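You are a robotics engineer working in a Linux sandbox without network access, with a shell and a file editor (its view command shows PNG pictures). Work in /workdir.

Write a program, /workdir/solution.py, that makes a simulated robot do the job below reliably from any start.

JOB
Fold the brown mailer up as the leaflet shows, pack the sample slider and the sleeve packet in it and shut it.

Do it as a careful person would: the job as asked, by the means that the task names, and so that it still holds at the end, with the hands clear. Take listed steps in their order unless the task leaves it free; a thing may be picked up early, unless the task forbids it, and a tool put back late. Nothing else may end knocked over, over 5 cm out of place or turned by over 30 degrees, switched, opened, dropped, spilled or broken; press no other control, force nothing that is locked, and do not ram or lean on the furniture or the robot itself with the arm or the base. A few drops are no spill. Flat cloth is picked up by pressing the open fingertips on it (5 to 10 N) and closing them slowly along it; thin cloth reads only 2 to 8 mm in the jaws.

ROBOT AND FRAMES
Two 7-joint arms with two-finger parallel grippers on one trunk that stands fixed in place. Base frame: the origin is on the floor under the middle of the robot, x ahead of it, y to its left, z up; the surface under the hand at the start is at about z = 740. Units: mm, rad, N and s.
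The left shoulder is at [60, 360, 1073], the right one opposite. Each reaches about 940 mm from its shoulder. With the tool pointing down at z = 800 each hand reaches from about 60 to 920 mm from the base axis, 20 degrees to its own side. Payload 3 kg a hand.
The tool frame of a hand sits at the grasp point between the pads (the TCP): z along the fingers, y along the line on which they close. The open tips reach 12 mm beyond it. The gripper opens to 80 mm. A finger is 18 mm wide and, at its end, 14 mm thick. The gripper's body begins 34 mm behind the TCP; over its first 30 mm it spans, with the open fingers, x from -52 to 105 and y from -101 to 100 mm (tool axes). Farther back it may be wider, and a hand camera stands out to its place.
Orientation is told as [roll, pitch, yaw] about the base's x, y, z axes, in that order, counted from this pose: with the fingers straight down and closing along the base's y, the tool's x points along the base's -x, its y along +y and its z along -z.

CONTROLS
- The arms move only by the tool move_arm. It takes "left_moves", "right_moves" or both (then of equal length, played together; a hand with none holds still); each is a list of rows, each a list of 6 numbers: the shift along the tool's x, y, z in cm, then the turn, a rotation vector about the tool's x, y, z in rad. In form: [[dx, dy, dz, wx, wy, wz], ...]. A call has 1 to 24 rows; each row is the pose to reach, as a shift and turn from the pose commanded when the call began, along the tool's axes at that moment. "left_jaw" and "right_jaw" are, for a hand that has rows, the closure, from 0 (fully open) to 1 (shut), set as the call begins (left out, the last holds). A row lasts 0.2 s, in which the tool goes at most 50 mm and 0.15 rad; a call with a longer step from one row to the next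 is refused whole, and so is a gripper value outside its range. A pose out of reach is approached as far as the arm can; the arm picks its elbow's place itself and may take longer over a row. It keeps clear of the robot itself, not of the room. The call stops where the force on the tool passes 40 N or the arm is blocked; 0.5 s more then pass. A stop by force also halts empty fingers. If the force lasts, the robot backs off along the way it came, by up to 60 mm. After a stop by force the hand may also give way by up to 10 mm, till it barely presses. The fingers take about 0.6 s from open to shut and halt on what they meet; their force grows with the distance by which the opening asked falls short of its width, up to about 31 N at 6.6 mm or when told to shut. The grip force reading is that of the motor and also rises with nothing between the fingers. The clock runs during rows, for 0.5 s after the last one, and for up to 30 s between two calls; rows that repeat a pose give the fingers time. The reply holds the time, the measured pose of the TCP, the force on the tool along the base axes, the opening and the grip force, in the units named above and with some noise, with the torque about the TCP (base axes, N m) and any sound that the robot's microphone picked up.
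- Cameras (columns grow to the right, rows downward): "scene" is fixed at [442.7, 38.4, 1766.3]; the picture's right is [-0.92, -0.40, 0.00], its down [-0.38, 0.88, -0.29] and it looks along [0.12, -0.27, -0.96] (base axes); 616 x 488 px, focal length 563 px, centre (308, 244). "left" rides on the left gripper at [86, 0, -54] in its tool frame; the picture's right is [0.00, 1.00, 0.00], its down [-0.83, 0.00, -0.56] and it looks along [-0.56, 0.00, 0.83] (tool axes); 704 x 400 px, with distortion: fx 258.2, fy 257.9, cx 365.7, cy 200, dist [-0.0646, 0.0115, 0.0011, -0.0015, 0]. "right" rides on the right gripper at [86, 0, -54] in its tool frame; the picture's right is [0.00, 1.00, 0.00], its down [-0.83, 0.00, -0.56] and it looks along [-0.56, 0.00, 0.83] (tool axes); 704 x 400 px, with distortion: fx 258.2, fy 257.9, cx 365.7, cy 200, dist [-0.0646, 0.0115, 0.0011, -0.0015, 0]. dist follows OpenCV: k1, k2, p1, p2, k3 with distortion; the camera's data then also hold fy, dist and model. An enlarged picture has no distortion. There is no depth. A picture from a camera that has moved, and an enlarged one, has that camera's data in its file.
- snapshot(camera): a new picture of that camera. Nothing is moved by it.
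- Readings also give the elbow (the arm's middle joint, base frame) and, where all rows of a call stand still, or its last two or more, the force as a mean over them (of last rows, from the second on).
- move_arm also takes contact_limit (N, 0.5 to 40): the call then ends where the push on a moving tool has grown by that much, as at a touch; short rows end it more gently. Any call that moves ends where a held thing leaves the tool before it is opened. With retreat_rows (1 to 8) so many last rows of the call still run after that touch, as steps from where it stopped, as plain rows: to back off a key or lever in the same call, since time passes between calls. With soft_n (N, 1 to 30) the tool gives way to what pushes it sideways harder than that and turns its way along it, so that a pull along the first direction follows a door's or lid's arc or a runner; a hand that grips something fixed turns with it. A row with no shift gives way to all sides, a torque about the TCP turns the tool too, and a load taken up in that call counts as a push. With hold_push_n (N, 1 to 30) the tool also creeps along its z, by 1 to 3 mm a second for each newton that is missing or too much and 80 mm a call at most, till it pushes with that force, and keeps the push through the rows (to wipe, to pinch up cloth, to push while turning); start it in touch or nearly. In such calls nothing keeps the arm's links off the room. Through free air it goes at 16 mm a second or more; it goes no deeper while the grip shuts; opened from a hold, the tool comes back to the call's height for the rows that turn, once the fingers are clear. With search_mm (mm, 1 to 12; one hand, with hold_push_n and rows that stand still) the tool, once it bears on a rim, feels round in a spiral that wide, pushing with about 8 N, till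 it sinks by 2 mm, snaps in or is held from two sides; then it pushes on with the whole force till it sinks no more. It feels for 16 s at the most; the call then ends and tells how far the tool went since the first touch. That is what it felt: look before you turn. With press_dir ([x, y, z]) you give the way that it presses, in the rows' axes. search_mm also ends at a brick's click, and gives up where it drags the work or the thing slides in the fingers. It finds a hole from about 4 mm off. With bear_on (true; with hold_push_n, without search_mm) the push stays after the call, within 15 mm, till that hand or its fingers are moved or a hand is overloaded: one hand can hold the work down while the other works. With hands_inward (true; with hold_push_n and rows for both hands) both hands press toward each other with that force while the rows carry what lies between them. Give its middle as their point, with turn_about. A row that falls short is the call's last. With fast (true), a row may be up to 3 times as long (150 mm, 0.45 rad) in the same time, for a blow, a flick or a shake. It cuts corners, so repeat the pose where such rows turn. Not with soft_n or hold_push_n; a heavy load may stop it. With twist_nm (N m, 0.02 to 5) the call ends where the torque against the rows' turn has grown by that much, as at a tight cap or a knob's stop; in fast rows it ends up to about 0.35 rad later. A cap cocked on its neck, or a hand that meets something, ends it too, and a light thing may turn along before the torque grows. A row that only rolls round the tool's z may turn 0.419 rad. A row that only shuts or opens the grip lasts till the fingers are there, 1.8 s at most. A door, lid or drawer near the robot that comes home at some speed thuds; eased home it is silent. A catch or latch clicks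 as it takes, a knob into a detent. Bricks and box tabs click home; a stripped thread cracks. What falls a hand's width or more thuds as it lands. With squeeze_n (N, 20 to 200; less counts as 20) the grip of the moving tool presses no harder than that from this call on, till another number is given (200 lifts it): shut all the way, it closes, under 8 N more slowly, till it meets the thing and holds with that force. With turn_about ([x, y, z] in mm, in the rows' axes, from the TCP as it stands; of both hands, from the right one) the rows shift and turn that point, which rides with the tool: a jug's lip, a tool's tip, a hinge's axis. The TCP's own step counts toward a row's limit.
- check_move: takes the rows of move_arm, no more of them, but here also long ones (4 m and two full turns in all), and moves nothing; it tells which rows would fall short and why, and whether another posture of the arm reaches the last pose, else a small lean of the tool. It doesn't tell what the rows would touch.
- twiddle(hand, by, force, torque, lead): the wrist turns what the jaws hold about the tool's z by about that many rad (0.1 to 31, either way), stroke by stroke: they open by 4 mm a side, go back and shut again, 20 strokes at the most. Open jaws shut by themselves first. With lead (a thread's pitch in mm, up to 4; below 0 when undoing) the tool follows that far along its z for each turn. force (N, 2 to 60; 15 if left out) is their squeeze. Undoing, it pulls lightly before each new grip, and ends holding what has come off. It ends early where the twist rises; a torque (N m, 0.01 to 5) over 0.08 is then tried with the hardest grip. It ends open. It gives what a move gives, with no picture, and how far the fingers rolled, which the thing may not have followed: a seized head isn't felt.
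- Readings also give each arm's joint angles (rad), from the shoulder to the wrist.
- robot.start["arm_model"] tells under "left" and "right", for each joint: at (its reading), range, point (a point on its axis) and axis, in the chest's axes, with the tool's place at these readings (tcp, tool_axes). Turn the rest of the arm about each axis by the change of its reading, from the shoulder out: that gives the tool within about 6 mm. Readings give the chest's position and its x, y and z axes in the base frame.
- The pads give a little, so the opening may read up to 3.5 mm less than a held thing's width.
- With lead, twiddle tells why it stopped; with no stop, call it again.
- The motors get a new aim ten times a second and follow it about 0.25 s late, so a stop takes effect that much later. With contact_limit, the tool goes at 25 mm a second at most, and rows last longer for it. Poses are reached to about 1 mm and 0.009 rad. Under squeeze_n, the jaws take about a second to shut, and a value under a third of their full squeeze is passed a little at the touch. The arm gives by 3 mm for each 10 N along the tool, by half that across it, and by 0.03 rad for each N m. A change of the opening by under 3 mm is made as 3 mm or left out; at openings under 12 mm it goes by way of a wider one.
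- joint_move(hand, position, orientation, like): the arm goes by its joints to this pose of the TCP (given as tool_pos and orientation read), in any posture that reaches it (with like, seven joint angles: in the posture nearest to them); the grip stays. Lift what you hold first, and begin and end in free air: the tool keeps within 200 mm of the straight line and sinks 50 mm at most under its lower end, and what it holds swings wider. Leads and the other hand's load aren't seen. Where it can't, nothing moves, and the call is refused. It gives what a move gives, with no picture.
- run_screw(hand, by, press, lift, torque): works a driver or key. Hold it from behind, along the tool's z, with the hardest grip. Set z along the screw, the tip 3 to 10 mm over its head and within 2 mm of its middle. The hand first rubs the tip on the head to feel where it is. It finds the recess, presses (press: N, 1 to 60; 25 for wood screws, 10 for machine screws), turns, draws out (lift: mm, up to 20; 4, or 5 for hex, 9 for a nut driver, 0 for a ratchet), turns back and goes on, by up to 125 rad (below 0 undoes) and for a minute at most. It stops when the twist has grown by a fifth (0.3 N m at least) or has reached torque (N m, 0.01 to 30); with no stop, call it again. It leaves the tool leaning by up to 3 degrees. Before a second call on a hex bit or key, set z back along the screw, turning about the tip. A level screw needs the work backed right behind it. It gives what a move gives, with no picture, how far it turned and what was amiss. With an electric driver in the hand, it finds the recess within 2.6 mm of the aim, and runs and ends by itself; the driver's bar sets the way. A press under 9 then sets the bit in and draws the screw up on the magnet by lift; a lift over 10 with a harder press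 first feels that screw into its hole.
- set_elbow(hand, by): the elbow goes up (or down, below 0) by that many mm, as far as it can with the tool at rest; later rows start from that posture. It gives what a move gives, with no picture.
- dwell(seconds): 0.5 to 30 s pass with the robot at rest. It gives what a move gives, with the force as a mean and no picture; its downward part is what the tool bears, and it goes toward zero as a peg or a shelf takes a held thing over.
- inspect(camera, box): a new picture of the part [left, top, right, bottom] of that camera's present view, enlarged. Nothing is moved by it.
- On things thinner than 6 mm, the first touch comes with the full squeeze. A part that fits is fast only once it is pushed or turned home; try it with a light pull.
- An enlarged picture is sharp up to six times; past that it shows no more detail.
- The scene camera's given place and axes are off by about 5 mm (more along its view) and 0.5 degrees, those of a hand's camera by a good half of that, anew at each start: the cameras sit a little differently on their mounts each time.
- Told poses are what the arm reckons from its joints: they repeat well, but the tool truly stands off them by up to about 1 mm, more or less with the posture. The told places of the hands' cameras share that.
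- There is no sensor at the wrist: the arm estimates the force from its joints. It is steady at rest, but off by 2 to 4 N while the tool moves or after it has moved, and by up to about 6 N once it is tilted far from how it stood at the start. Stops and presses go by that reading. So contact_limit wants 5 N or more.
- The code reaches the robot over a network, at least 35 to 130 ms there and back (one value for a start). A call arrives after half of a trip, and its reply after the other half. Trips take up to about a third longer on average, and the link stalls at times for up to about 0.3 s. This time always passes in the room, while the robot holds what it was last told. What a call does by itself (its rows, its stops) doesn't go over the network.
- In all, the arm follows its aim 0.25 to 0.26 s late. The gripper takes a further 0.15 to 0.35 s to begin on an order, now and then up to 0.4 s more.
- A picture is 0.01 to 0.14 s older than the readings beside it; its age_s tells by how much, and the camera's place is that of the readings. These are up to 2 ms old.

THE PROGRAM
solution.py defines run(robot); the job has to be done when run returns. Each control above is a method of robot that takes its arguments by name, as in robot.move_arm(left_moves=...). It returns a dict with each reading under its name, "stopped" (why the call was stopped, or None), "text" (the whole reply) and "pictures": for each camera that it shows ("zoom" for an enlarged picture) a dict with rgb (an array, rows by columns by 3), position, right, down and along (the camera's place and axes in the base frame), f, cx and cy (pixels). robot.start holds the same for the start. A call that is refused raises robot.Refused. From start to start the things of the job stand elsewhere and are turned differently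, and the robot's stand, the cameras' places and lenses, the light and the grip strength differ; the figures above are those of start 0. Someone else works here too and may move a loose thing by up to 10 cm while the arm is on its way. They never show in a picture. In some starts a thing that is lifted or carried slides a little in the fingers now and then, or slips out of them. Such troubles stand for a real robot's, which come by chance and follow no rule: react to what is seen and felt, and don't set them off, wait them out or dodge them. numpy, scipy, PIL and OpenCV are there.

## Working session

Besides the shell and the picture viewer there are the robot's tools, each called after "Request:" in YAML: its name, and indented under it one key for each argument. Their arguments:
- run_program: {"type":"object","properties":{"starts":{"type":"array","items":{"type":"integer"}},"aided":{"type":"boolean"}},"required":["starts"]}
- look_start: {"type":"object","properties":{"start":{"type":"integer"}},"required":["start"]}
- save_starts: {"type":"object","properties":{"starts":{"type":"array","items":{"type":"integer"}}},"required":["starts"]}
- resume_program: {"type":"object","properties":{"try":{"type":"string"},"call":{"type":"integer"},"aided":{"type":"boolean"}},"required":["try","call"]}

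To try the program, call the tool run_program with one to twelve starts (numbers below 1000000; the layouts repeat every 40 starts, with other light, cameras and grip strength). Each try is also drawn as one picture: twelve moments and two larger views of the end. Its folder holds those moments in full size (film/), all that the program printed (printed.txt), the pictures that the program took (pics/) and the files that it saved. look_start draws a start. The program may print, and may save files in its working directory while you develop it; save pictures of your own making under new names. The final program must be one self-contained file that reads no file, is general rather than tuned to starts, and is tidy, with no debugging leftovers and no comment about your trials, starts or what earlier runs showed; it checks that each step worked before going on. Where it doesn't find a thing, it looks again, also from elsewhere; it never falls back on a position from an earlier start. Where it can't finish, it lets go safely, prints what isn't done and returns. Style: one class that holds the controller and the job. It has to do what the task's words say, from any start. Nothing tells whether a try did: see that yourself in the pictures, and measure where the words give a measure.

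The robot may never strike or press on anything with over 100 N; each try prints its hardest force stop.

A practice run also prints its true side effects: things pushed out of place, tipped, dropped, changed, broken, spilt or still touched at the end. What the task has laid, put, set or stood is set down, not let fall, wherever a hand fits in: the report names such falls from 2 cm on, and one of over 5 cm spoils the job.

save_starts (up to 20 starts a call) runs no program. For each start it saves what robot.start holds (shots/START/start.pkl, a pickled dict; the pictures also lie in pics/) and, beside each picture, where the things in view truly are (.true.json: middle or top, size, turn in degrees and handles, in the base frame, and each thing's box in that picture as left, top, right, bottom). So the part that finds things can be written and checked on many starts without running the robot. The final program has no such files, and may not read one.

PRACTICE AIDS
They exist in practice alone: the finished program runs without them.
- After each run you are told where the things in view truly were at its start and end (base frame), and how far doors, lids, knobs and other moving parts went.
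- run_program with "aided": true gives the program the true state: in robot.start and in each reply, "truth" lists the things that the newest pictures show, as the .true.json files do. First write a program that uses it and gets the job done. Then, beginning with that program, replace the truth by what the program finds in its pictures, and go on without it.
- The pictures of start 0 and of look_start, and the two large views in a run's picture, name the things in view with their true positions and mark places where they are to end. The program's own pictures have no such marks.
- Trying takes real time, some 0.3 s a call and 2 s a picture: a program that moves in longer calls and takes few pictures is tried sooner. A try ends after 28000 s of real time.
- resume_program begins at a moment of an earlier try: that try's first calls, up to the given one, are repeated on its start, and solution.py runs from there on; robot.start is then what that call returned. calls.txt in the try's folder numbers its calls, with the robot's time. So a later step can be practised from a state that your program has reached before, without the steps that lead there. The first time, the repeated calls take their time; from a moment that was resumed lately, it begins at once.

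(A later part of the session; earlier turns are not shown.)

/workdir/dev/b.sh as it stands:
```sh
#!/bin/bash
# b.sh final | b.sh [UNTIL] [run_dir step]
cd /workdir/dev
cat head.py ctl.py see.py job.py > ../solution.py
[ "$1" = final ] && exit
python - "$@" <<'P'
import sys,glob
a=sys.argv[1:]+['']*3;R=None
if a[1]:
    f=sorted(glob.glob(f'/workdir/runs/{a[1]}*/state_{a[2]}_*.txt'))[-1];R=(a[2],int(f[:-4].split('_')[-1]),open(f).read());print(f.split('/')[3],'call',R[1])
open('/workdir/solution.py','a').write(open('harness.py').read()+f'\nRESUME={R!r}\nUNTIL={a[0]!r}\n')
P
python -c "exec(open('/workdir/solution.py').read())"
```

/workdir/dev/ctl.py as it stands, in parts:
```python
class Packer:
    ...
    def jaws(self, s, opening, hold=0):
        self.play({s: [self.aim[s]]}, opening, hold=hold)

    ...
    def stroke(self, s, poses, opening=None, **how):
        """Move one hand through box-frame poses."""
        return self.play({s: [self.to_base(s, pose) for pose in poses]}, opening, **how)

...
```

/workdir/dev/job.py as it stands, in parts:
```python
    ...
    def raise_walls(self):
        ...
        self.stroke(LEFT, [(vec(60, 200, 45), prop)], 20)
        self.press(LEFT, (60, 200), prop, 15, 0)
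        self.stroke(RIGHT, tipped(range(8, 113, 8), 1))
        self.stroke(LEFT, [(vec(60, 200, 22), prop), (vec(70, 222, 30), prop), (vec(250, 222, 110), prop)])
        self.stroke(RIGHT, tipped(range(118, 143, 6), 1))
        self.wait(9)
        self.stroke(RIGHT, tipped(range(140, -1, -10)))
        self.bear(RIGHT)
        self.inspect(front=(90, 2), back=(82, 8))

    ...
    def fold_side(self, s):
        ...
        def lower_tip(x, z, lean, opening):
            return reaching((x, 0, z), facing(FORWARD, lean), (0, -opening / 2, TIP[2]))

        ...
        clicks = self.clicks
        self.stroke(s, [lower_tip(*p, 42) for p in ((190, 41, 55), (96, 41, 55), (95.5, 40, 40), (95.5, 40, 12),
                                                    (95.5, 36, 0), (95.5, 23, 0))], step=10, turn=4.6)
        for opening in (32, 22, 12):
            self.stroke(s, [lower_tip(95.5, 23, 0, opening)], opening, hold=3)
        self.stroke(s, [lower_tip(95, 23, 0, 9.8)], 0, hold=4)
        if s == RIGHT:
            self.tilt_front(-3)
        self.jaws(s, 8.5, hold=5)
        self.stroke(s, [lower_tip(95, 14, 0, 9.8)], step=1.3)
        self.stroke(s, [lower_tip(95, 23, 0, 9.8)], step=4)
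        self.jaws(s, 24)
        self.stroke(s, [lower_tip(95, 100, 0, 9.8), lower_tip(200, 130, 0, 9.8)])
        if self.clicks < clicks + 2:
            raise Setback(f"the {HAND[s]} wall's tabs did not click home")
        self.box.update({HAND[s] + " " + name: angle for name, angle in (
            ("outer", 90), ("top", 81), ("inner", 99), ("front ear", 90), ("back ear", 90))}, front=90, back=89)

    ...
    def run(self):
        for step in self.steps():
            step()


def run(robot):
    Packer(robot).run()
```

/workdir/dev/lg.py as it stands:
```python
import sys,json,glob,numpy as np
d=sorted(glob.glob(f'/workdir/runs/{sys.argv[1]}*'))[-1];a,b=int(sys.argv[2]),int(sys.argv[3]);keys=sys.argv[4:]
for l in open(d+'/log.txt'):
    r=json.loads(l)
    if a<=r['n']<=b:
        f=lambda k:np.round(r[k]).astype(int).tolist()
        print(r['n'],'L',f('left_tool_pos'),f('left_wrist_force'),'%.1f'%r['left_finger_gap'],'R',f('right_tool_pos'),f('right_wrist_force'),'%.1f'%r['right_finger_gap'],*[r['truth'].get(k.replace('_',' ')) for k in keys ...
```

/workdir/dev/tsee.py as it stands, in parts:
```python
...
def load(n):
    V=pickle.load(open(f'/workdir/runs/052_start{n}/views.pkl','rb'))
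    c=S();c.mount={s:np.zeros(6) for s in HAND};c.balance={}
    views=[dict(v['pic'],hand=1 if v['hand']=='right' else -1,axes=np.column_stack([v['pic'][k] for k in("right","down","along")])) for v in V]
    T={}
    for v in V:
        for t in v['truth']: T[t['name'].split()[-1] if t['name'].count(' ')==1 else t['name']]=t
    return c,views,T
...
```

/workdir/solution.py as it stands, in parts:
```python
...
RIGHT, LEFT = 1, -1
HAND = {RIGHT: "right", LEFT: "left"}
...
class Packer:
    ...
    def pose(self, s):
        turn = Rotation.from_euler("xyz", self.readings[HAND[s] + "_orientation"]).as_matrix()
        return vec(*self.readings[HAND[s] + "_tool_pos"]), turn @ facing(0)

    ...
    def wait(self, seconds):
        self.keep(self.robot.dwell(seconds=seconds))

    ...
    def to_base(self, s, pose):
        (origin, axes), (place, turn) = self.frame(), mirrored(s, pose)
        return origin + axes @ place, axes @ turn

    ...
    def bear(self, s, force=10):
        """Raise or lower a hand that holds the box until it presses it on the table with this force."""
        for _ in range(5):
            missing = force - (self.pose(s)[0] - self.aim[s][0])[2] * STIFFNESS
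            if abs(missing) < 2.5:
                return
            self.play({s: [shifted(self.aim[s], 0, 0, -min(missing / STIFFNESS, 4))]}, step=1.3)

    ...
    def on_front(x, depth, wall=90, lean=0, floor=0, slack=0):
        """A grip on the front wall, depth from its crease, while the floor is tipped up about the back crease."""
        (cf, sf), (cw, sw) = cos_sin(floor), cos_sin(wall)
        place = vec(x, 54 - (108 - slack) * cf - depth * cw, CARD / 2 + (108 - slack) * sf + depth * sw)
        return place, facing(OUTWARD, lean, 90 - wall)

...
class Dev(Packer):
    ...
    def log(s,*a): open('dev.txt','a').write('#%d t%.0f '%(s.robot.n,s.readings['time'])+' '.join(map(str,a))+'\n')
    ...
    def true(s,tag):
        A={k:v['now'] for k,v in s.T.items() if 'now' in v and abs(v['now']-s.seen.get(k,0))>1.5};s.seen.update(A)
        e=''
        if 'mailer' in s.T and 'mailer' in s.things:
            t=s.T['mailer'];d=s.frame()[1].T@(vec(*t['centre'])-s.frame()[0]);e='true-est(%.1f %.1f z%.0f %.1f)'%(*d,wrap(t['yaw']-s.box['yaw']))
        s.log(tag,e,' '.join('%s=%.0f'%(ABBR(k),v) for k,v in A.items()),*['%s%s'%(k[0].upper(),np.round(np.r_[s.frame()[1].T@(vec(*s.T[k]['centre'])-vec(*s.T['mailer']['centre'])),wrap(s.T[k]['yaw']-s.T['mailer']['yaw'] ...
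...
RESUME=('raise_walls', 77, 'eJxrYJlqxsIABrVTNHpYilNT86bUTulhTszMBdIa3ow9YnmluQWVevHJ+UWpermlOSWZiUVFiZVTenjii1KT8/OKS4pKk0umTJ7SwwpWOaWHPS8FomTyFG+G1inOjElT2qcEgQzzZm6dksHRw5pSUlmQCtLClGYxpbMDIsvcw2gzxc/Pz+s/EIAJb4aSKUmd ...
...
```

```bash
cd /workdir; grep -HE "^\[(let go|clamped|rolled|down|lift|loose|roll|g32|g22|g12|shut|pressed|opened|left it)\]" runs/04[0-5]_start6/printed.txt | cut -c6-9,28-230 | tail -42
```

```text
040_:[clamped] t=245 box=[1.0, -2.0, 2.0],-92.0 L F[2, -2, 9] g3 e252 R F[1, 9, -1] g80 e-313 front=92
040_:[let go] t=249 box=[0.0, 0.0, 2.0],-90.0 L F[1, -1, 8] g3 e251 R F[-1, 6, -2] g80 e-344 back=87 R.wing=-1
040_:[rolled] t=257 box=[-1.0, 0.0, 15.0],-90.0 L F[2, 0, 3] g3 e279 R F[0, 4, -2] g80 e-342 back=83 L.outer=8
040_:[down] t=263 box=[0.0, 1.0, 2.0],-90.0 L F[-2, -1, 11] g3 e250 R F[-1, 4, -3] g80 e-285 R.outer=9 R.wall top=4 R.inner=4 L.outer=1
040_:[lift] t=266 box=[0.0, 2.0, 2.0],-90.0 L F[-2, -2, 12] g3 e250 R F[1, 3, -2] g80 e-296 R.outer=90 R.wall top=7 R.inner=6
040_:[loose] t=271 box=[0.0, 2.0, 2.0],-90.0 L F[-3, -2, 12] g3 e250 R F[0, 3, -1] g80 e-362 R.wall top=1 R.inner=1
040_:[roll] t=281 box=[-2.0, 3.0, 1.0],-89.0 L F[-3, -1, 12] g3 e250 R F[0, 0, 2] g42 e-180 R.wall top=91 R.inner=53
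040_:[g32] t=282 box=[-1.0, 3.0, 1.0],-89.0 L F[-1, -1, 12] g3 e250 R F[-1, 1, 2] g32 e-182 R.back ear=89 R.inner=61
040_:[g22] t=284 box=[0.0, 2.0, 1.0],-89.0 L F[-1, -1, 12] g3 e250 R F[-3, 0, 0] g22 e-184 R.inner=72
040_:[g12] t=285 box=[2.0, 2.0, 1.0],-90.0 L F[3, -1, 10] g3 e250 R F[-3, -2, 3] g16 e-188 R.wall top=76 R.inner=96 L.back ear=90
040_:[shut] t=287 box=[1.0, 2.0, 1.0],-90.0 L F[1, -1, 9] g3 e250 R F[-2, -1, 5] g9 e-183 R.wall top=69 R.inner=111
040_:[pressed] t=290 box=[1.0, 2.0, 1.0],-90.0 L F[0, 2, 11] g3 e244 R F[3, -6, 25] g9 e-183 
040_:[opened] t=293 box=[1.0, 2.0, 2.0],-90.0 L F[0, 0, 10] g3 e244 R F[-2, 0, -2] g24 e-184 R.inner=99
040_:[left it] t=294 box=[2.0, 2.0, 2.0],-90.0 L F[0, 0, 12] g3 e243 R F[0, 1, -1] g24 e-365 R.outer=51 R.wall top=50 R.back ear=87 back=79 R.inner=64
041_:[loose] t=289 box=[0.0, 0.0, 2.0],-90.0 L F[-1, 2, 11] g3 e245 R F[1, 1, -2] g9 e-185 R.inner=111 R.outer=90 R.wall top=69 front=89 back=84
042_:[left it] t=301 box=[0.0, 0.0, 2.0],-90.0 L F[-2, 0, 12] g3 e244 R F[-1, 2, 0] g24 e-360 R.wall top=80 R.inner=99 R.outer=90 L.front ear=92 front=89 L.back ear=91 back=88
042_:[rolled] t=326 box=[1.0, -0.0, 15.0],-90.0 L F[0, 1, 3] g80 e339 R F[-2, 1, -1] g3 e-263 
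042_:[down] t=331 box=[0.0, 0.0, 2.0],-90.0 L F[-2, -1, 1] g80 e285 R F[2, -1, 10] g3 e-237 L.outer=9 L.wall top=4 L.inner=4
042_:[lift] t=334 box=[0.0, 1.0, 2.0],-90.0 L F[-2, -1, 3] g80 e294 R F[1, -1, 11] g3 e-237 L.outer=90 L.wall top=7 L.inner=6
042_:[loose] t=340 box=[0.0, 0.0, 2.0],-90.0 L F[1, -2, 2] g80 e359 R F[0, -1, 10] g3 e-237 L.wall top=1 L.inner=1
042_:[roll] t=351 box=[0.0, 1.0, 1.0],-90.0 L F[2, 1, 3] g42 e218 R F[4, -1, 8] g3 e-237 L.wall top=99 L.inner=42
042_:[g32] t=352 box=[-1.0, 1.0, 1.0],-90.0 L F[3, 1, 1] g32 e220 R F[2, -1, 9] g3 e-237 L.inner=51
042_:[g22] t=354 box=[-1.0, 1.0, 2.0],-90.0 L F[1, 1, 1] g23 e223 R F[0, -1, 8] g3 e-237 L.front ear=89 L.back ear=90 L.wall top=97 L.inner=64
042_:[g12] t=356 box=[-1.0, 1.0, 1.0],-90.0 L F[3, 0, 5] g16 e227 R F[-1, -1, 8] g3 e-237 L.wall top=75 L.inner=95
042_:[shut] t=358 box=[0.0, 1.0, 1.0],-90.0 L F[-1, 1, 6] g9 e225 R F[2, 0, 7] g3 e-237 L.wall top=70 L.inner=110
042_:[pressed] t=362 box=[0.0, 1.0, 1.0],-90.0 L F[-4, -1, 19] g10 e222 R F[1, 1, 6] g3 e-237 L.wall top=81 L.inner=99
042_:[opened] t=364 box=[-1.0, 1.0, 2.0],-90.0 L F[1, 0, 0] g24 e224 R F[1, 0, 9] g3 e-237 
042_:[left it] t=366 box=[-1.0, 1.0, 2.0],-90.0 L F[2, -1, 0] g24 e340 R F[2, 0, 8] g3 e-237 
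```

```bash
cd /workdir; cat runs/041_start6/printed.txt | cut -c1-220 | head -30; echo; head -12 runs/042_start6/printed.txt | cut -c1-220; ls runs/042_start6; head -5 runs/042_start6/calls.txt
```

```text
[start] t=287 box=[0.0, 0.0, 1.0],-90.0 L F[0, 3, 10] g3 e245 R F[2, 0, 3] g9 e-185 R.inner=111 R.outer=90 R.wall top=69 front=89 back=84
    [89.9 -1.6 37.3] 9.0 34.9
[loose] t=289 box=[0.0, 0.0, 2.0],-90.0 L F[-1, 2, 11] g3 e245 R F[1, 1, -2] g9 e-185 R.inner=111 R.outer=90 R.wall top=69 front=89 back=84
    [90.  -1.8 37.3] 9.2 4.3
[down2] t=290 box=[0.0, 0.0, 1.0],-90.0 L F[-1, 2, 11] g3 e245 R F[3, -2, 5] g10 e-183 R.inner=103 R.outer=90 R.wall top=77 front=89 back=83
    [89.6 -1.3 35.2] 9.5 4.9
[down4] t=291 box=[0.0, 0.0, 1.0],-90.0 L F[0, 2, 10] g3 e245 R F[1, -1, 5] g10 e-183 R.inner=102 R.outer=90 R.wall top=78 front=89 back=83
    [89.9 -1.1 33.6] 9.5 5.2
[down6] t=292 box=[0.0, 0.0, 1.0],-90.0 L F[0, 2, 10] g3 e245 R F[3, 0, 7] g10 e-182 R.inner=101 R.outer=90 R.wall top=80 front=89 back=83
    [90.  -1.  32.9] 9.5 5.5
  NOTE ['heard: click, click']
[down8] t=294 box=[0.0, 0.0, 1.0],-90.0 L F[0, 3, 10] g3 e245 R F[4, 0, 12] g10 e-182 R.inner=100 R.outer=90 R.wall top=80 front=89 back=86
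    [90.  -0.9 32.8] 9.5 5.4
[down10] t=294 box=[0.0, 0.0, 1.0],-90.0 L F[0, 3, 10] g3 e245 R F[5, -3, 18] g10 e-182 R.inner=100 R.outer=90 R.wall top=80 front=89 back=88
    [89.9 -0.9 32.7] 9.5 5.6
[open] t=297 box=[0.0, 0.0, 2.0],-90.0 L F[-1, 2, 10] g3 e245 R F[-1, -2, -1] g24 e-182 R.inner=99 R.outer=90 R.wall top=80 front=89 back=88
    [90.  -1.1 33. ] 24.5 0.1
[up] t=299 box=[0.0, 0.0, 2.0],-90.0 L F[-1, 1, 11] g3 e244 R F[0, 0, -2] g24 e-197 R.inner=99 R.outer=90 R.wall top=80 front=89 back=88
    [89.1 -2.  55.4] 24.5 0.0

[left it] t=301 box=[0.0, 0.0, 2.0],-90.0 L F[-2, 0, 12] g3 e244 R F[-1, 2, 0] g24 e-360 R.wall top=80 R.inner=99 R.outer=90 L.front ear=92 front=89 L.back ear=91 back=88
[both] t=314 box=[0.0, 0.0, 2.0],-90.0 L F[0, 1, 11] g3 e245 R F[0, 0, 0] g3 e-237 R.front ear=90
[swapped] t=318 box=[0.0, 0.0, 1.0],-90.0 L F[3, 2, 0] g16 e350 R F[0, 1, 7] g3 e-236 
[rolled] t=326 box=[1.0, -0.0, 15.0],-90.0 L F[0, 1, 3] g80 e339 R F[-2, 1, -1] g3 e-263 
[under] t=329 box=[1.0, -0.0, 15.0],-90.0 L F[-2, -1, 2] g80 e284 R F[-2, 1, -2] g3 e-263 
[down] t=331 box=[0.0, 0.0, 2.0],-90.0 L F[-2, -1, 1] g80 e285 R F[2, -1, 10] g3 e-237 L.outer=9 L.wall top=4 L.inner=4
[lift] t=334 box=[0.0, 1.0, 2.0],-90.0 L F[-2, -1, 3] g80 e294 R F[1, -1, 11] g3 e-237 L.outer=90 L.wall top=7 L.inner=6
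[loose] t=340 box=[0.0, 0.0, 2.0],-90.0 L F[1, -2, 2] g80 e359 R F[0, -1, 10] g3 e-237 L.wall top=1 L.inner=1
[roll] t=351 box=[0.0, 1.0, 1.0],-90.0 L F[2, 1, 3] g42 e218 R F[4, -1, 8] g3 e-237 L.wall top=99 L.inner=42
[g32] t=352 box=[-1.0, 1.0, 1.0],-90.0 L F[3, 1, 1] g32 e220 R F[2, -1, 9] g3 e-237 L.inner=51
[g22] t=354 box=[-1.0, 1.0, 2.0],-90.0 L F[1, 1, 1] g23 e223 R F[0, -1, 8] g3 e-237 L.front ear=89 L.back ear=90 L.wall top=97 L.inner=64
[g12] t=356 box=[-1.0, 1.0, 1.0],-90.0 L F[3, 0, 5] g16 e227 R F[-1, -1, 8] g3 e-237 L.wall top=75 L.inner=95
calls.txt
film
film.png
log.txt
printed.txt
solution.py
1 1.8 s joint_move
2 3.7 s joint_move
3 3.8 s snapshot
4 7.1 s joint_move
5 9.1 s joint_move
```

```bash
cd /workdir; python - <<'E'
import json
for l in open('runs/056_start6/log.txt'):
    r=json.loads(l)
    if 187<=r['n']<=194: print(r['n'],r['time'],r['right_tool_pos'],r['right_orientation'],r['right_finger_gap'],r['right_gripper_force'],r['right_wrist_force'],r['right_torque'],r['truth']['mailer'],r['truth'].get('right inner'))
E
tail -30 runs/041_start6/solution.py
```

```text
187 377.8 [425.9, -85.6, 775.8] [0.002, -0.005, 0.004] 20.6 3.2 [0.7, -5.1, 0.5] [0.41, 0.02, 0.09] [426.0, -1.0, 741.0, -89.0] 83.3
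188 379.2 [426.3, -89.7, 776.8] [0.01, 0.002, 0.007] 14.1 8.4 [2.8, 0.1, 2.4] [0.25, 0.08, 0.09] [426.0, -2.0, 741.0, -89.0] 100.4
189 381.4 [425.9, -91.4, 776.9] [0.0, -0.003, 0.007] 9.0 34.8 [0.2, -2.6, 4.4] [-0.18, -0.17, 0.16] [426.0, -1.0, 741.0, -89.0] 111.7
190 382.2 [425.9, -91.4, 776.9] [0.0, -0.003, 0.007] 9.0 35.1 [-0.6, -2.6, 5.8] [-0.22, 0.07, 0.22] [426.0, -1.0, 741.0, -89.0] 111.7
191 384.4 [425.7, -91.6, 776.9] [0.002, -0.003, 0.007] 9.0 34.9 [0.9, -0.7, -0.3] [-0.12, 0.25, 0.1] [426.0, -1.0, 742.0, -89.0] 111.7
192 386.4 [425.8, -91.3, 776.9] [0.0, -0.003, 0.007] 9.0 34.5 [-6.9, -8.5, 29.2] [-0.31, 0.25, 0.21] [426.0, -1.0, 741.0, -89.0] 111.9
193 387.6 [425.8, -91.3, 776.9] [0.0, -0.003, 0.007] 9.0 34.7 [-1.3, -4.0, 5.5] [-0.22, -0.07, 0.17] [426.0, -1.0, 741.0, -89.0] 111.8
194 389.3 [425.6, -91.2, 777.1] [0.002, -0.005, 0.007] 24.1 0.4 [0.8, 0.9, -1.0] [-0.05, 0.33, 0.03] [425.0, -2.0, 741.0, -90.0] 101.2
        S={'right':(sx,sy),'left':(-sx,-sy)}
        on={h:c.W([s[0]*145,0,0])[:2] for h,s in S.items()}
        out={h:notch(p0,y0,*s,12) for h,s in S.items()}
        on={h:(c.W([s[0]*120,0,0])[:2]) for h,s in S.items()}
        c.go({h:[(V(p0[0],p0[1]+(250 if h=='left' else -250),880),R0),(V(*out[h],860),R0)] for h in S})
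        z={h:752.3 for h in S}
        c.go({h:[(V(*out[h],762),R0)] for h in S},jaws={h:1 for h in S})
        dz={h:1.3 for h in S}
        def to(pts,**k):
            r=c.go({h:[(V(*q[h],z[h]+dz[h]),R0) for q in pts] for h in S},**k)
            e={h:c.pose(h)[0][2]-z[h] for h in S};print(' %.1f/%.1f'%tuple(e.values()),end='')
            for h in S: dz[h]+=0.8*(1.3-e[h])
        to([out]);to([out])
        to([{h:notch(p0,y0,*s,1) for h,s in S.items()}],step=4)
        n=int(np.ceil((abs(D(d))*165+np.linalg.norm(p1-p0))/40))
        for i in range(n):
            to([{h:notch(p0+(p1-p0)*t,y0+d*t,*s,1) for h,s in S.items()} for t in (i+np.arange(1,5)/4)/n])
        c.go({h:[(V(*notch(p1,y0+d,*s,5),765),R0),(V(*notch(p1,y0+d,*s,5),860),R0)] for h,s in S.items()})
        t=c.truth['brown mailer'];print('\nerr',np.array(t['centre'][:2])-p1,wrap(t['yaw']-y0-d))
def run(robot):
    c=Ctl(robot);c.setbox();c.strict=False
    P=['right outer','right wall top','right inner','back wall','front wall']
    def n(t): c.note(t,P);print('   ',c.B(c.pose('right')[0]).round(1),c.last['right_finger_gap'],c.last['right_gripper_force'])
    n('start');p,R=held(c,1)
    path(c,1,[(p,R)],jaw=1-8.5/80,hold=5);n('loose')
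    for d in (2,4,6,8,10):
        path(c,1,[(p-V(0,0,d),R)],step=1.3);n('down%d'%d)
        if c.force('right')[2]>24: break
    Image.fromarray(robot.snapshot(camera='right')['pictures']['right']['rgb']).save('a.png')
    jaw(c,1,.7);n('open');path(c,1,[(p+V(0,0,20),R)],step=5);n('up')
```

```bash
cd /workdir; python - <<'E'
import re
p='dev/job.py';s=open(p).read()
s=s.replace('''        self.jaws(s, 8.5, hold=5)
        self.stroke(s, [lower_tip(95, 14, 0, 9.8)], step=1.3)
        self.stroke(s, [lower_tip(95, 23, 0, 9.8)], step=4)
''','''        for opening in (8.5, 7.5, 9.5):
            self.jaws(s, 15)
            self.jaws(s, opening, hold=4)
            self.stroke(s, [lower_tip(95, 14, 0, 9.8)], step=1.3)
            self.stroke(s, [lower_tip(95, 23, 0, 9.8)], step=4)
            if self.clicks >= clicks + 2:
                break
''').replace("back=(82, 8)","back=(69, 6)")
open(p,'w').write(s)
E
cat > dev/d.sh <<'E'
#!/bin/bash
# d.sh [run prefix] : dev.txt of the newest run(s)
cd /workdir/runs; n=${1:-$(ls | tail -1 | cut -c1-3)}
for d in ${n}*; do echo "=== $d"; grep -v "^#[0-9]* t[0-9]* \(inspect  true-est([^)]*) $\)" $d/dev.txt | cut -c1-230 | tail -${2:-60}; done
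E
chmod +x dev/d.sh; dev/b.sh "" 056 right_side
```

```text
056_start6 call 165
```

Request:
resume_program:
  try: "runs/056_start6"
  call: 165
  aided: true

```text
start 6: the program ran to its end; ended at 379 s after 22 calls; force stops 0; side effects: sample box front is still touched; sample box right side is still touched; sample box right inner is still touched; picture: runs/057_start6/film.png
truly, at the start (base frame, mm): brown mailer middle [496.0, 14.0, 741.0], turned 90.0 degrees; sample slider middle [631.0, 370.0, 749.0], turned -123.0 degrees; brown mailer inside top [492.0, 14.0, 743.0], turned 90.0 degrees; sleeve packet middle [674.0, -159.0, 749.0], turned -146.0 degrees; brown mailer left front ear middle [580.0, -100.0, 741.0], turned to -0.0 degrees (shut 90.0, open 0.0); brown mailer left wall top middle [496.0, -146.0, 741.0], turned to 0.0 degrees (shut 90.0, open 0.0); brown mailer left inner wall middle [496.0, -180.0, 741.0], turned to 0.0 degrees (shut 90.0, open 0.0); brown mailer left outer wall middle [496.0, -111.0, 741.0], turned to -0.0 degrees (shut 90.0, open 0.0); brown mailer front wall middle [581.0, 14.0, 741.0], turned to 0.0 degrees (shut 90.0, open 0.0); brown mailer left back ear middle [412.0, -100.0, 741.0], turned to 0.0 degrees (shut 90.0, open 0.0); brown mailer right inner wall middle [496.0, 208.0, 741.0], turned to 0.0 degrees (shut 90.0, open 0.0); brown mailer right wall top middle [496.0, 174.0, 741.0], turned to 0.0 degrees (shut 90.0, open 0.0); brown mailer right front ear middle [580.0, 128.0, 741.0], turned to -0.0 degrees (shut 90.0, open 0.0); brown mailer right outer wall middle [496.0, 139.0, 741.0], turned to -0.0 degrees (shut 90.0, open 0.0); brown mailer back wall middle [410.0, 14.0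, 741.0], turned to -0.0 degrees (shut 90.0, open 0.0); brown mailer right back ear middle [412.0, 128.0, 741.0], turned to -0.0 degrees (shut 90.0, open 0.0)
truly, at the end (base frame, mm): brown mailer middle [425.0, -2.0, 742.0], turned -89.0 degrees; sample slider middle [631.0, 370.0, 749.0], turned -123.0 degrees; brown mailer inside top [429.0, -2.0, 743.0], turned -89.0 degrees; sleeve packet middle [644.0, -269.0, 749.0], turned -147.0 degrees; brown mailer right inner wall middle [426.0, -82.0, 779.0], turned to 105.3 degrees (shut 90.0, open 0.0); brown mailer right outer wall middle [426.0, -96.0, 774.0], turned to 89.3 degrees (shut 90.0, open 0.0); brown mailer left front ear middle [395.0, 87.0, 771.0], turned to 92.1 degrees (shut 90.0, open 0.0); brown mailer right front ear middle [397.0, -93.0, 772.0], turned to 89.5 degrees (shut 90.0, open 0.0); brown mailer right wall top middle [426.0, -93.0, 807.0], turned to 59.0 degrees (shut 90.0, open 0.0); brown mailer right back ear middle [463.0, -92.0, 776.0], turned to 89.3 degrees (shut 90.0, open 0.0); brown mailer front wall middle [372.0, -3.0, 773.0], turned to 91.1 degrees (shut 90.0, open 0.0); brown mailer left outer wall middle [424.0, 123.0, 742.0], turned to 0.7 degrees (shut 90.0, open 0.0); brown mailer left back ear middle [461.0, 90.0, 776.0], turned to 85.4 degrees (shut 90.0, open 0.0); brown mailer back wall middle [486.0, -2.0, 773.0], turned to 78.5 degrees (shut 90.0, open 0.0); brown mailer left wall top middle [424.0, 158.0, 742.0], turned to 0.1 degrees (shut 90.0, open 0.0); brown mailer right lid wing middle [504.0, -107.0, 855.0], turned to -1.4 degrees (shut 90.0, open 0.0)
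truly, parts that move: brown mailer left front ear turns from 90 (shut) to 0 (open) degrees: -0 at the start, -0 to 160.7 on the way, 92.1 at the end; brown mailer left wall top turns from 90 (shut) to 0 (open) degrees: 0 at the start, 0 to 0.1 on the way, 0.1 at the end; brown mailer left inner wall turns from 90 (shut) to 0 (open) degrees: 0 at the start, 0 to 0 on the way, -0 at the end; brown mailer left outer wall turns from 90 (shut) to 0 (open) degrees: -0 at the start, -0 to 8 on the way, 0.7 at the end; brown mailer front wall turns from 90 (shut) to 0 (open) degrees: 0 at the start, -3.2 to 93.5 on the way, 91.1 at the end; brown mailer left back ear turns from 90 (shut) to 0 (open) degrees: 0 at the start, -0.4 to 161.3 on the way, 85.4 at the end; brown mailer right inner wall turns from 90 (shut) to 0 (open) degrees: 0 at the start, 0 to 105.3 on the way, 105.3 at the end; brown mailer right wall top turns from 90 (shut) to 0 (open) degrees: 0 at the start, 0 to 65.9 on the way, 59 at the end
FAILED Setback('stopped in row 4 (right hand): the held thing left the tool; the commanded pose is now the measured one') at right_side:941 > fold_side:810 > stroke:213 > play:178
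```

```bash
cd /workdir; dev/d.sh
```

```text
=== 057_start6
#165 t328 == right_side edge 344.0
#171 t344 square_up 1 true-est(0.1 -1.4 z2 -0.1) front=92 back=84
#187 t379   ! stopped in row 4 (right hand): the held thing left the tool; the commanded pose is now the measured one
#187 t379 FAILED Setback('stopped in row 4 (right hand): the held thing left the tool; the commanded pose is now the measured one') at right_side:941 > fold_side:810 > stroke:213 > play:178 true-est(1.1 -1.4 z2 0.9) Lbe=85 back=78
```

```bash
cd /workdir; python dev/lg.py 057 168 187 back front right_outer right_top right_inner right_front_ear right_back_ear left_back_ear| sed 's/L \[[^R]*//'; cat dev/t.sh dev/mk.sh; sed -n 1,200p dev/rep.py | cut -c1-240
```

```text
168 R [491, -198, 826] [4, 1, 0] 79.9 67.9 84.3 0.3 0.0 -0.0 None 92.3 92.5
169 R [430, -115, 827] [8, -1, 1] 79.9 None 84.7 0.3 0.0 -0.0 88.5 92.3 92.5
170 R [430, -115, 827] [8, -1, 1] 79.9 None 91.8 0.3 0.0 -0.0 88.5 92.3 92.5
171 R [506, -198, 858] [7, 1, -3] 79.9 84.5 91.6 None 0.0 -0.0 None 92.3 92.3
172 R [429, -290, 960] [8, 0, -2] 79.9 83.9 91.4 0.3 None None 88.5 92.3 92.1
173 R [430, -290, 960] [3, 0, -2] 79.9 83.9 91.4 0.3 None None 88.5 92.3 92.1
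174 R [426, -238, 855] [4, 0, 0] 79.9 83.9 91.4 0.3 0.0 -0.0 None None 92.0
175 R [426, -238, 855] [4, 0, -1] 79.9 79.6 90.7 0.3 0.0 -0.0 88.5 None 91.6
176 R [427, -184, 791] [5, -1, -1] 79.9 79.5 90.7 0.3 0.0 -0.0 88.5 92.3 91.3
177 R [427, -184, 791] [5, -1, -1] 79.9 None 91.2 9.0 4.1 3.5 88.5 92.3 87.2
178 R [427, -184, 791] [5, -1, -1] 79.9 None 91.9 9.5 4.4 3.7 88.5 92.3 85.7
179 R [427, -184, 791] [5, -1, -1] 79.9 None 92.0 9.6 4.4 3.8 88.5 92.3 85.6
180 R [427, -64, 886] [4, -1, -2] 79.9 None 92.0 89.9 6.8 6.0 None 92.3 85.4
181 R [426, -64, 887] [4, -1, -2] 79.9 None 91.9 90.3 5.9 5.3 None 92.3 85.4
182 R [427, -218, 905] [3, 0, -1] 79.9 78.1 91.8 None 1.3 1.4 88.6 None 85.4
183 R [426, -239, 814] [6, 1, -2] 42.0 78.1 91.9 46.4 1.3 1.4 88.5 92.3 85.4
184 R [427, -82, 801] [1, -1, 1] 42.1 78.1 91.4 90.3 65.9 43.4 89.8 95.2 85.4
185 R [427, -76, 776] [1, 1, 2] 42.1 78.1 91.3 90.2 64.4 80.2 89.7 93.9 85.4
186 R [427, -81, 776] [0, -1, 1] 32.8 78.2 91.4 88.9 62.6 89.8 89.4 89.9 85.4
187 R [426, -87, 775] [0, -2, 0] 21.7 78.5 91.1 89.3 59.0 105.2 89.5 89.3 85.4
#!/bin/bash
# run an experiment on the local replica; REP holds its arguments
cd /workdir/dev; (cat lib.py "$@"; echo "
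if __name__=='__main__':
    from rep import Rep,K
    r=Rep($REP);t0=time.time();run(r);print('real %.0f s'%(time.time()-t0))
    if r.film: r.sheet()") > /tmp/t$$.py; PYTHONPATH=/workdir/dev:$PYTHONPATH python /tmp/t$$.py; rm /tmp/t$$.py
#!/bin/bash
cat /workdir/dev/lib.py "$@" > /workdir/solution.py
"Rough local replica: card blank + two free hands, same calls as the robot (aided), for designing motions."
import numpy as np, mujoco, pickle, copy
from scipy.spatial.transform import Rotation as Rot
from scipy.spatial import ConvexHull
from PIL import Image, ImageDraw
R0=np.diag([-1.,1.,-1.])
def rect(x0,x1,y0,y1): return [(x0,y0),(x1,y0),(x1,y1),(x0,y1)]
P={} # name: parent, hinge point, axis, length, outline
P['floor']=(None,None,None,0,rect(-93.3,93.3,-54,54))
P['front wall']=('floor',(0,-54),(-1,0,0),180,rect(-90,90,-116.3,-54))
P['back wall']=('floor',(0,54),(1,0,0),180,rect(-90,90,54,117))
P['lid']=('back wall',(0,117),(1,0,0),164,rect(-82,82,117,221.5))
P['tuck flap']=('lid',(0,221.5),(1,0,0),156,[(-78,221.5),(78,221.5),(78,260),(73,273),(60,278),(-60,278),(-73,273),(-78,260)])
for n,s in (('right',1),('left',-1)):
    m=lambda L,t=1:[(s*x,t*y) for x,y in L]
    ear=[(90,57.2),(139.6,57.2),(139.6,100),(115,113.5),(90,115)]
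    P[n+' front ear']=('front wall',(s*90,0),(0,-s,0),58,m(ear,-1))
    P[n+' back ear']=('back wall',(s*90,0),(0,-s,0),58,m(ear))
    P[n+' outer wall']=('floor',(s*93.3,0),(0,-s,0),108,m(rect(93.3,156.3,-55.5,55.5)))
    P[n+' wall top']=(n+' outer wall',(s*156.3,0),(0,-s,0),103,m(rect(156.3,163.1,-51.3,51.3)))
    P[n+' inner wall']=(n+' wall top',(s*163.1,0),(0,-s,0),103,m(rect(163.1,224,-50.5,50.5)))
    P[n+' lid wing']=('lid',(s*82,0),(0,-s,0),96,m([(82,119),(100,124),(115,138),(136.5,163),(136.5,195),(120,208),(82,215)]))
def box(x0,x1,y0,y1,z0,z1): return [(x,y,z) for x in(x0,x1) for y in(y0,y1) for z in(z0,z1)]
def ring(r,z): return [(r*np.cos(a),r*np.sin(a),z) for a in np.linspace(0,6.283,12,endpoint=False)]
HAND={'palm':box(-20,20,-98,98,-34,-35)+box(-27,27,-101,101,-55,-56)+box(-31,31,-101,101,-92,-100),
 'block':box(-52,-25,-15,15,-80,-43),'cam':box(79,105,-16,16,-80,-52),'mount':box(25,80,-12,12,-95,-75),
 'handle':box(-32,32,-88,-30,-150,-105),'plug':box(-22,25,30,85,-130,-100),
 'wrist':ring(45,-100)+ring(50,-150)+ring(50,-290)}
def finger(s): return {'tip':box(-8.5,8.5,0,s*12,-5.5,12),'shank':box(-9,9,s*1.5,s*13,-5.6,-5.5)+box(-10.5,10.5,s*1.5,s*24,-34,-24)}
K=0.15/61*57.3/180  # N m / rad / mm
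class Refused(Exception): pass
class Rep:
    Refused=Refused
    def __init__(s,pos=(520,0),yaw=-90,mu=0.6,pad=1.0,card=0.5,k=K,items=(),edge=444):
        s.V={};A=[]
        def mesh(n,v):
            v=np.array(v,float)/1000;s.V[n]=v;A.append(f'<mesh name="{n}" vertex="{" ".join("%.5f"%x for x in v.ravel())}"/>')
        def shape(n):
            v=s.V[n];lo,hi=v.min(0),v.max(0)
            if len(v)==8 and np.all(np.isclose(v,lo)|np.isclose(v,hi)): return 'type="box" pos="%f %f %f" size="%f %f %f"'%(*(lo+hi)/2,*(hi-lo)/2)
            return f'type="mesh" mesh="{n}"'
        def body(n):
            par,h,ax,L,o=P[n];mesh(n,[(x,y,z) for x,y in o for z in(-1.5,1.5)])
            j='<freejoint name="floor"/>' if par is None else f'<joint name="{n}" pos="{h[0]/1e3} {h[1]/1e3} 0" axis="{ax[0]} {ax[1]} {ax[2]}" range="-12 178" stiffness="{k*L}" frictionloss="{k*L*0.138}" damping="{k*L*0.03}" armature="2e-5"
            at=f'pos="{pos[0]/1e3} {pos[1]/1e3} 0.7415" euler="0 0 {yaw}"' if par is None else ''
            return f'<body name="{n}" {at}>{j}<geom name="{n}" {shape(n)} density="150" friction="{card} 0 0"/>'+''.join(body(c) for c in P if P[c][0]==n)+'</body>'
        W=body('floor');E=AC=''
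        for h in('left','right'):
            g=''
            for n,v in HAND.items(): mesh(h+' '+n,v);g+=f'<geom name="{h} {n}" type="mesh" mesh="{h} {n}" friction="0.5 0 0" mass="0"/>'
            for f,sg in(('a',1),('b',-1)):
                g+=f'<body gravcomp="1"><joint name="{h}{f}" type="slide" axis="0 {sg} 0" range="0 0.04" damping="60" armature="0.5"/>'
                for n,v in finger(sg).items(): mesh(f'{h} {n}{f}',v);g+=f'<geom name="{h} {n}{f}" {shape(f"{h} {n}{f}")} friction="{pad if n=="tip" else 0.6} 0 0" mass="0.02"/>'
                g+='</body>'
            W+=f'<body name="{h}" gravcomp="1"><inertial pos="0 0 0" mass="2" diaginertia="0.02 0.02 0.02"/>'+''.join(f'<joint name="{h}{i}" type="slide" axis="{a}" stiffness="2800" damping="200"/>' for i,a in enumerate(('1 0 0','0 1 0','0 
            E+=f'<joint joint1="{h}a" joint2="{h}b" solref="0.004 1"/>';AC+=f'<position name="{h}" joint="{h}a" kp="18800" forcerange="-62 62"/>'
        for n,size,p,yw in items:
            mesh(n,box(*[v for a in size for v in(-a/2,a/2)]));W+=f'<body name="{n}" pos="{p[0]/1e3} {p[1]/1e3} {.74+size[2]/2e3}" euler="0 0 {yw}"><freejoint/><geom name="{n}" type="mesh" mesh="{n}" mass="0.04" friction="0.5 0 0"/></body>'
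        s.items=[i[0] for i in items]
        s.xml=f'<mujoco><option timestep="0.002" integrator="implicitfast" cone="elliptic" impratio="10" noslip_iterations="3"><flag multiccd="enable"/></option><default><geom solref="0.006 1" solimp="0.995 0.9995 0.001"/></default><asset>{
        s.m=mujoco.MjModel.from_xml_string(s.xml);s.d=mujoco.MjData(s.m)
        s.names=[n for n in P if n!='floor'];s.qa=np.array([s.m.joint(n).qposadr[0] for n in s.names])
        s.cmd={};s.jaw={};s.log={};s.film=[];s.verbose=True;s.latched={}
        for h,y in(('left',500),('right',-500)):
            s.aim(h,np.array([400,y,1100.]),R0);a=s.m.joint(h+'0').qposadr[0];s.d.qpos[a:a+7]=s.m.qpos_spring[a:a+7]
            s.d.qpos[a+7:a+9]=0.04;s.jaw[h]=0.04;s.d.actuator(h).ctrl=0.04
        s.run(0.1);s.start=s.reply()
    def aim(s,h,p,R):
        a=s.m.joint(h+'0').qposadr[0];s.m.qpos_spring[a:a+3]=p/1e3;q=Rot.from_matrix(R).as_quat();s.m.qpos_spring[a+3:a+7]=[q[3],*q[:3]];s.cmd[h]=(p,R)
    def run(s,T):
        m,d=s.m,s.d;f=np.zeros(6)
        for i in range(int(round(T/0.02))):
            for h in s.jaw: c=d.actuator(h).ctrl;c[0]+=np.clip(s.jaw[h]-c[0],-.0014,.0014)
            mujoco.mj_step(m,d,10)
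            q=np.degrees(d.qpos[s.qa]);q0=np.degrees(m.qpos_spring[s.qa])
            for lo,hi,r in((np.minimum(0.555*(q-23.4),q-23.4),q+31,1),(np.minimum(0.63*(q-20.5),q-20.5),q+27,0.02/3)):
                q0=q0+r*(np.clip(q0,lo,hi)-q0)
            for h in s.jaw:
                ix=[s.names.index(h+' '+n) for n in('outer wall','wall top','inner wall')]
                if q[ix[0]]>85 and q[ix[1]]>70 and q[ix[1]]+q[ix[2]]>177:
                    q0[ix]=(90,81,99)
                    for i_ in ix: j=m.joint(s.names[i_]);j.stiffness=8;m.dof_damping[j.dofadr]=.05
            if all(q[s.names.index(h+' inner wall')]>92 and q[s.names.index(h+' outer wall')]>85 for h in s.jaw):
                for n in('front wall','back wall'): q0[s.names.index(n)]=89;j=m.joint(n);j.stiffness=2;m.dof_damping[j.dofadr]=.03
            m.qpos_spring[s.qa]=np.radians(q0)
            if i%3==0:
                F={}
                for k in range(d.ncon):
                    a,b=m.geom(d.contact.geom1[k]).name,m.geom(d.contact.geom2[k]).name
                    if 'table' in(a,b) and (a in P or b in P) or a[:-1]==b[:-1]: continue
                    mujoco.mj_contactForce(m,d,k,f);key=(a,b) if b in P or b=='table' else (b,a);F[key]=F.get(key,0)+f[0]
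                for key,v in F.items():
                    if v>0.15: s.log[key]=max(s.log.get(key,0),v)
    def pose(s,h): b=s.d.body(h);return b.xpos*1e3,b.xmat.reshape(3,3).copy()
    def reply(s):
        r={'time':s.d.time,'stopped':None,'text':'','pictures':{}}
        for h in s.jaw:
            p,R=s.pose(h);r[h+'_tool_pos']=p.tolist();r[h+'_orientation']=Rot.from_matrix(R@R0).as_euler('xyz').tolist()
            r[h+'_wrist_force']=(2.8*(p-s.cmd[h][0])).tolist();r[h+'_finger_gap']=s.d.joint(h+'a').qpos[0]*2e3
        def th(n,b):
            M=s.d.body(b).xmat.reshape(3,3);return dict(name=n,centre=(s.d.body(b).xpos*1e3).tolist(),yaw=np.degrees(np.arctan2(M[1,0],M[0,0])))
        r['truth']=[th('brown mailer','floor')]+[th(n,n) for n in s.items]+[dict(name='brown mailer '+n,now=round(float(a),1)) for n,a in zip(s.names,np.degrees(s.d.qpos[s.qa]))]
        return r
    def slide(s,goal,T):
        a={h:s.cmd[h] for h in goal};n=max(1,int(round(T/0.04)))
        w={h:Rot.from_matrix(a[h][1].T@goal[h][1]).as_rotvec() for h in goal}
        for i in range(1,n+1):
            for h in goal: s.aim(h,a[h][0]+(goal[h][0]-a[h][0])*i/n,a[h][1]@Rot.from_rotvec(w[h]*i/n).as_matrix())
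            s.run(0.04)
    def move_arm(s,**k):
        hs=[h for h in s.jaw if h+'_moves' in k];b=dict(s.cmd)
        for h in hs:
            if h+'_jaw' in k: s.jaw[h]=0.04*(1-k[h+'_jaw'])-(0.004 if k[h+'_jaw']>=1 else 0)
        for i in range(len(k[hs[0]+'_moves'])):
            s.slide({h:(b[h][0]+b[h][1]@np.array(k[h+'_moves'][i][:3])*10,b[h][1]@Rot.from_rotvec(k[h+'_moves'][i][3:]).as_matrix()) for h in hs},0.2)
        s.run(0.5);return s.reply()
    def joint_move(s,hand,position,orientation,**k):
        s.slide({hand:(np.array(position),Rot.from_euler('xyz',orientation).as_matrix()@R0)},1.);s.run(.3);return s.reply()
    def dwell(s,seconds): s.run(seconds);return s.reply()
    def snapshot(s,camera): return s.reply()
    def contacts(s):
        t=', '.join(f'{a}|{b} {v:.1f}' for (a,b),v in s.log.items() if not(v>22 and 'tip' in a)).replace('right ','R.').replace('left ','L.').replace(' wall','');s.log={};return t
    def save(s,f,extra=None): pickle.dump((s.d.qpos.copy(),s.m.qpos_spring.copy(),s.d.ctrl.copy(),s.cmd,s.jaw,s.d.time,extra),open(f,'wb'))
    def load(s,f):
        q,qs,c,s.cmd,s.jaw,s.d.time,extra=pickle.load(open(f,'rb'));s.d.qpos[:]=q;s.m.qpos_spring[:]=qs;s.d.ctrl[:]=c;mujoco.mj_forward(s.m,s.d);s.start=s.reply();return extra
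    def view(s,az,el,span=520,size=400,tag='',c=None):
        az,el=np.radians(az),np.radians(el);f=-np.array([-np.cos(el)*np.cos(az),np.cos(el)*np.sin(az),np.sin(el)])
        r=np.cross(f,[0,0,1.]);r/=np.linalg.norm(r);u=np.cross(r,f)
        c=np.r_[s.d.body('floor').xpos[:2],.83] if c is None else np.array(c)/1e3
        img=np.full((size,size,3),235,np.uint8);zb=np.full((size,size),1e9);Y,X=np.mgrid[:size,:size]
        for n,v in s.V.items():
            b=s.d.body(s.m.geom(n).bodyid[0]);w=v@b.xmat.reshape(3,3).T+b.xpos-c
            q=np.stack([size/2+w@r*1e3*size/span,size/2-w@u*1e3*size/span,w@f],1);H=ConvexHull(w)
            col=np.array((200,150,90) if n in P else (60,200,60) if n in s.items else (90,120,220) if n[0]=='l' else (220,100,100),float)
            if 'ear' in n or 'wing' in n or 'tuck' in n: col=np.array([225,200,90.])
            if 'tip' in n: col*=.5
            for t,e in zip(H.simplices,H.equations):
                if e[:3]@f>-1e-4: continue
                a,b_,c_=q[t];lo=np.maximum(np.floor(q[t].min(0)[:2]).astype(int),0);hi=np.minimum(np.ceil(q[t].max(0)[:2]).astype(int)+1,size)
                if (hi<=lo).any(): continue
                sl=(slice(lo[1],hi[1]),slice(lo[0],hi[0]));x,y=X[sl]-a[0],Y[sl]-a[1];e1,e2=b_-a,c_-a;D=e1[0]*e2[1]-e1[1]*e2[0]
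                if abs(D)<1e-6: continue
                l1=(x*e2[1]-y*e2[0])/D;l2=(y*e1[0]-x*e1[1])/D;z=a[2]+l1*e1[2]+l2*e2[2]
                k=(l1>=0)&(l2>=0)&(l1+l2<=1)&(z<zb[sl]);zb[sl][k]=z[k];img[sl][k]=col*(.62+.38*(e[:3]@(-.55*f+.7*u+.45*r)))
        ed=(np.abs(np.diff(zb,axis=0,append=zb[-1:]))>.006)|(np.abs(np.diff(zb,axis=1,append=zb[:,-1:]))>.006);img[ed]//=2
        im=Image.fromarray(img);ImageDraw.Draw(im).text((3,3),tag,fill=(0,0,0));s.film.append(im)
    def sheet(s,f='/tmp/rep.png',cols=4):
        n=len(s.film);z=s.film[0].size[0];o=Image.new('RGB',(z*min(cols,n),z*((n+cols-1)//cols)),'white')
        for i,im in enumerate(s.film): o.paste(im,(i%cols*z,i//cols*z))
        o.save(f);s.film=[]
```

View /workdir/runs/057_start6/film.png

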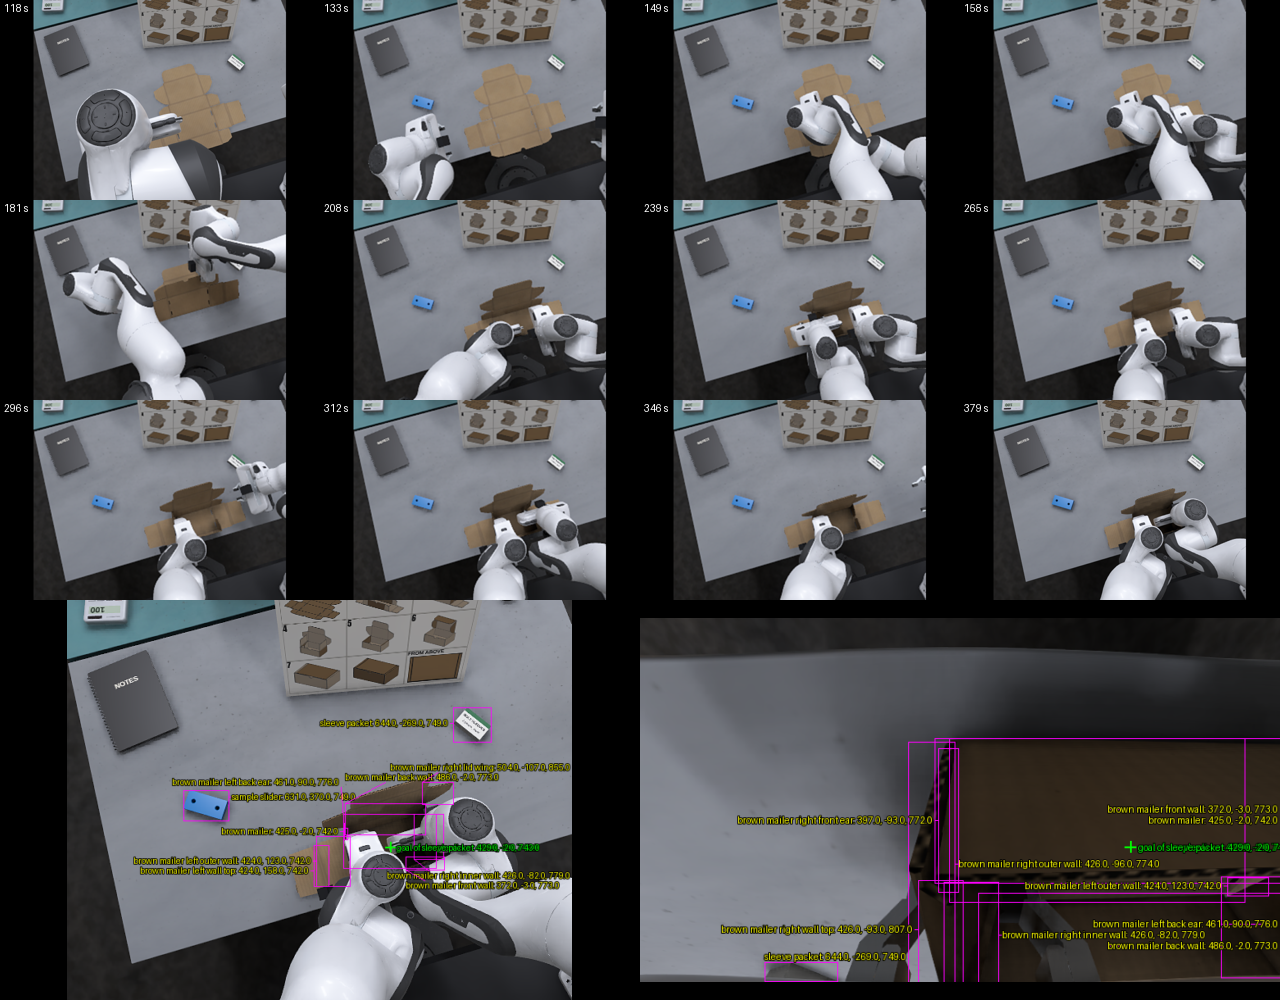

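```bash
cd /workdir; cat > dev/x.sh <<'E'
#!/bin/bash
# x.sh run step call file : run the experiment in file (def exp(c)) with the state saved before step, resumed at call
cd /workdir/dev; ./b.sh "" $1 $2 >/dev/null
cat $4 >> ../solution.py
cat >> ../solution.py <<P

def run(robot):
    c=Dev(robot,$3);vars(c).update(pickle.loads(zlib.decompress(base64.b64decode(RESUME[2]))));c.aim={s:c.pose(s) for s in HAND}
    try: exp(c)
    except Exception as e:
        tb=traceback.extract_tb(e.__traceback__);c.true('FAILED %r at %s'%(e,' > '.join('%s:%d'%(t.name,t.lineno) for t in tb if t.name not in('g','run','f'))))
P
E
chmod +x dev/x.sh; cat > dev/x1.py <<'E'
def exp(c):
    c.things['mailer']=dict(x=421.6,y=-1,yaw=-89.5)
    T=lambda A,sl=1:[c.on_front(70,50,max(90,a-8),5,a,sl*min(a/15,1)) for a in A]
    c.aim[RIGHT]=c.to_base(RIGHT,T([142])[0])
    for a in (146,149,152,154,156):
        ok=c.stroke(RIGHT,T([a]),may_stop=True);c.seen={};c.log(a,ok,c.T['back']['now'],c.T['front']['now'],np.round(c.readings['right_wrist_force']),c.readings['right_joint angles'])
        if not ok or c.readings['right_wrist_force'][2]>20: break
    c.wait(9)
    c.stroke(RIGHT,T(range(150,-1,-10),0));c.bear(RIGHT);c.true('back');c.wait(20);c.log(c.T['back']['now'])
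E
dev/x.sh 056 raise_walls 107 dev/x1.py; python -c "
import pickle;s=pickle.load(open('shots/0/start.pkl','rb'));print([j['range'] for j in s['arm_model']['right']['joints']] if 'joints' in s['arm_model']['right'] else s['arm_model']['right'])" | cut -c1-600
```

```text
{'at': [0.03176, -0.05847, 0.02321, 2.19213, -0.0014, 1.00758, 0.05428], 'range': [[-2.86234, 2.86234], [-1.72788, 1.72788], [-2.86234, 2.86234], [0.10472, 3.03687], [-2.86234, 2.86234], [-0.57596, 3.12414], [-3.64774, 2.07694]], 'point': [[60.0, -360.0, 0.0], [60.0, -360.0, 0.0], [41.5, -360.6, 315.5], [123.8, -356.1, 320.3], [492.0, -336.0, 185.1], [492.0, -336.0, 185.1], [579.9, -331.3, 78.2]], 'axis': [[0.0, 0.0, 1.0], [-0.0317, 0.9995, 0.0], [-0.0584, -0.0019, 0.9983], [-0.0549, 0.9985, -0.0014], [0.8445, 0.0457, -0.5337], [-0.0557, 0.9984, -0.0025], [0.0005, -0.0025, -1.0]], 'slides': [Fcat: dev/x1.py: No such file or directory
```

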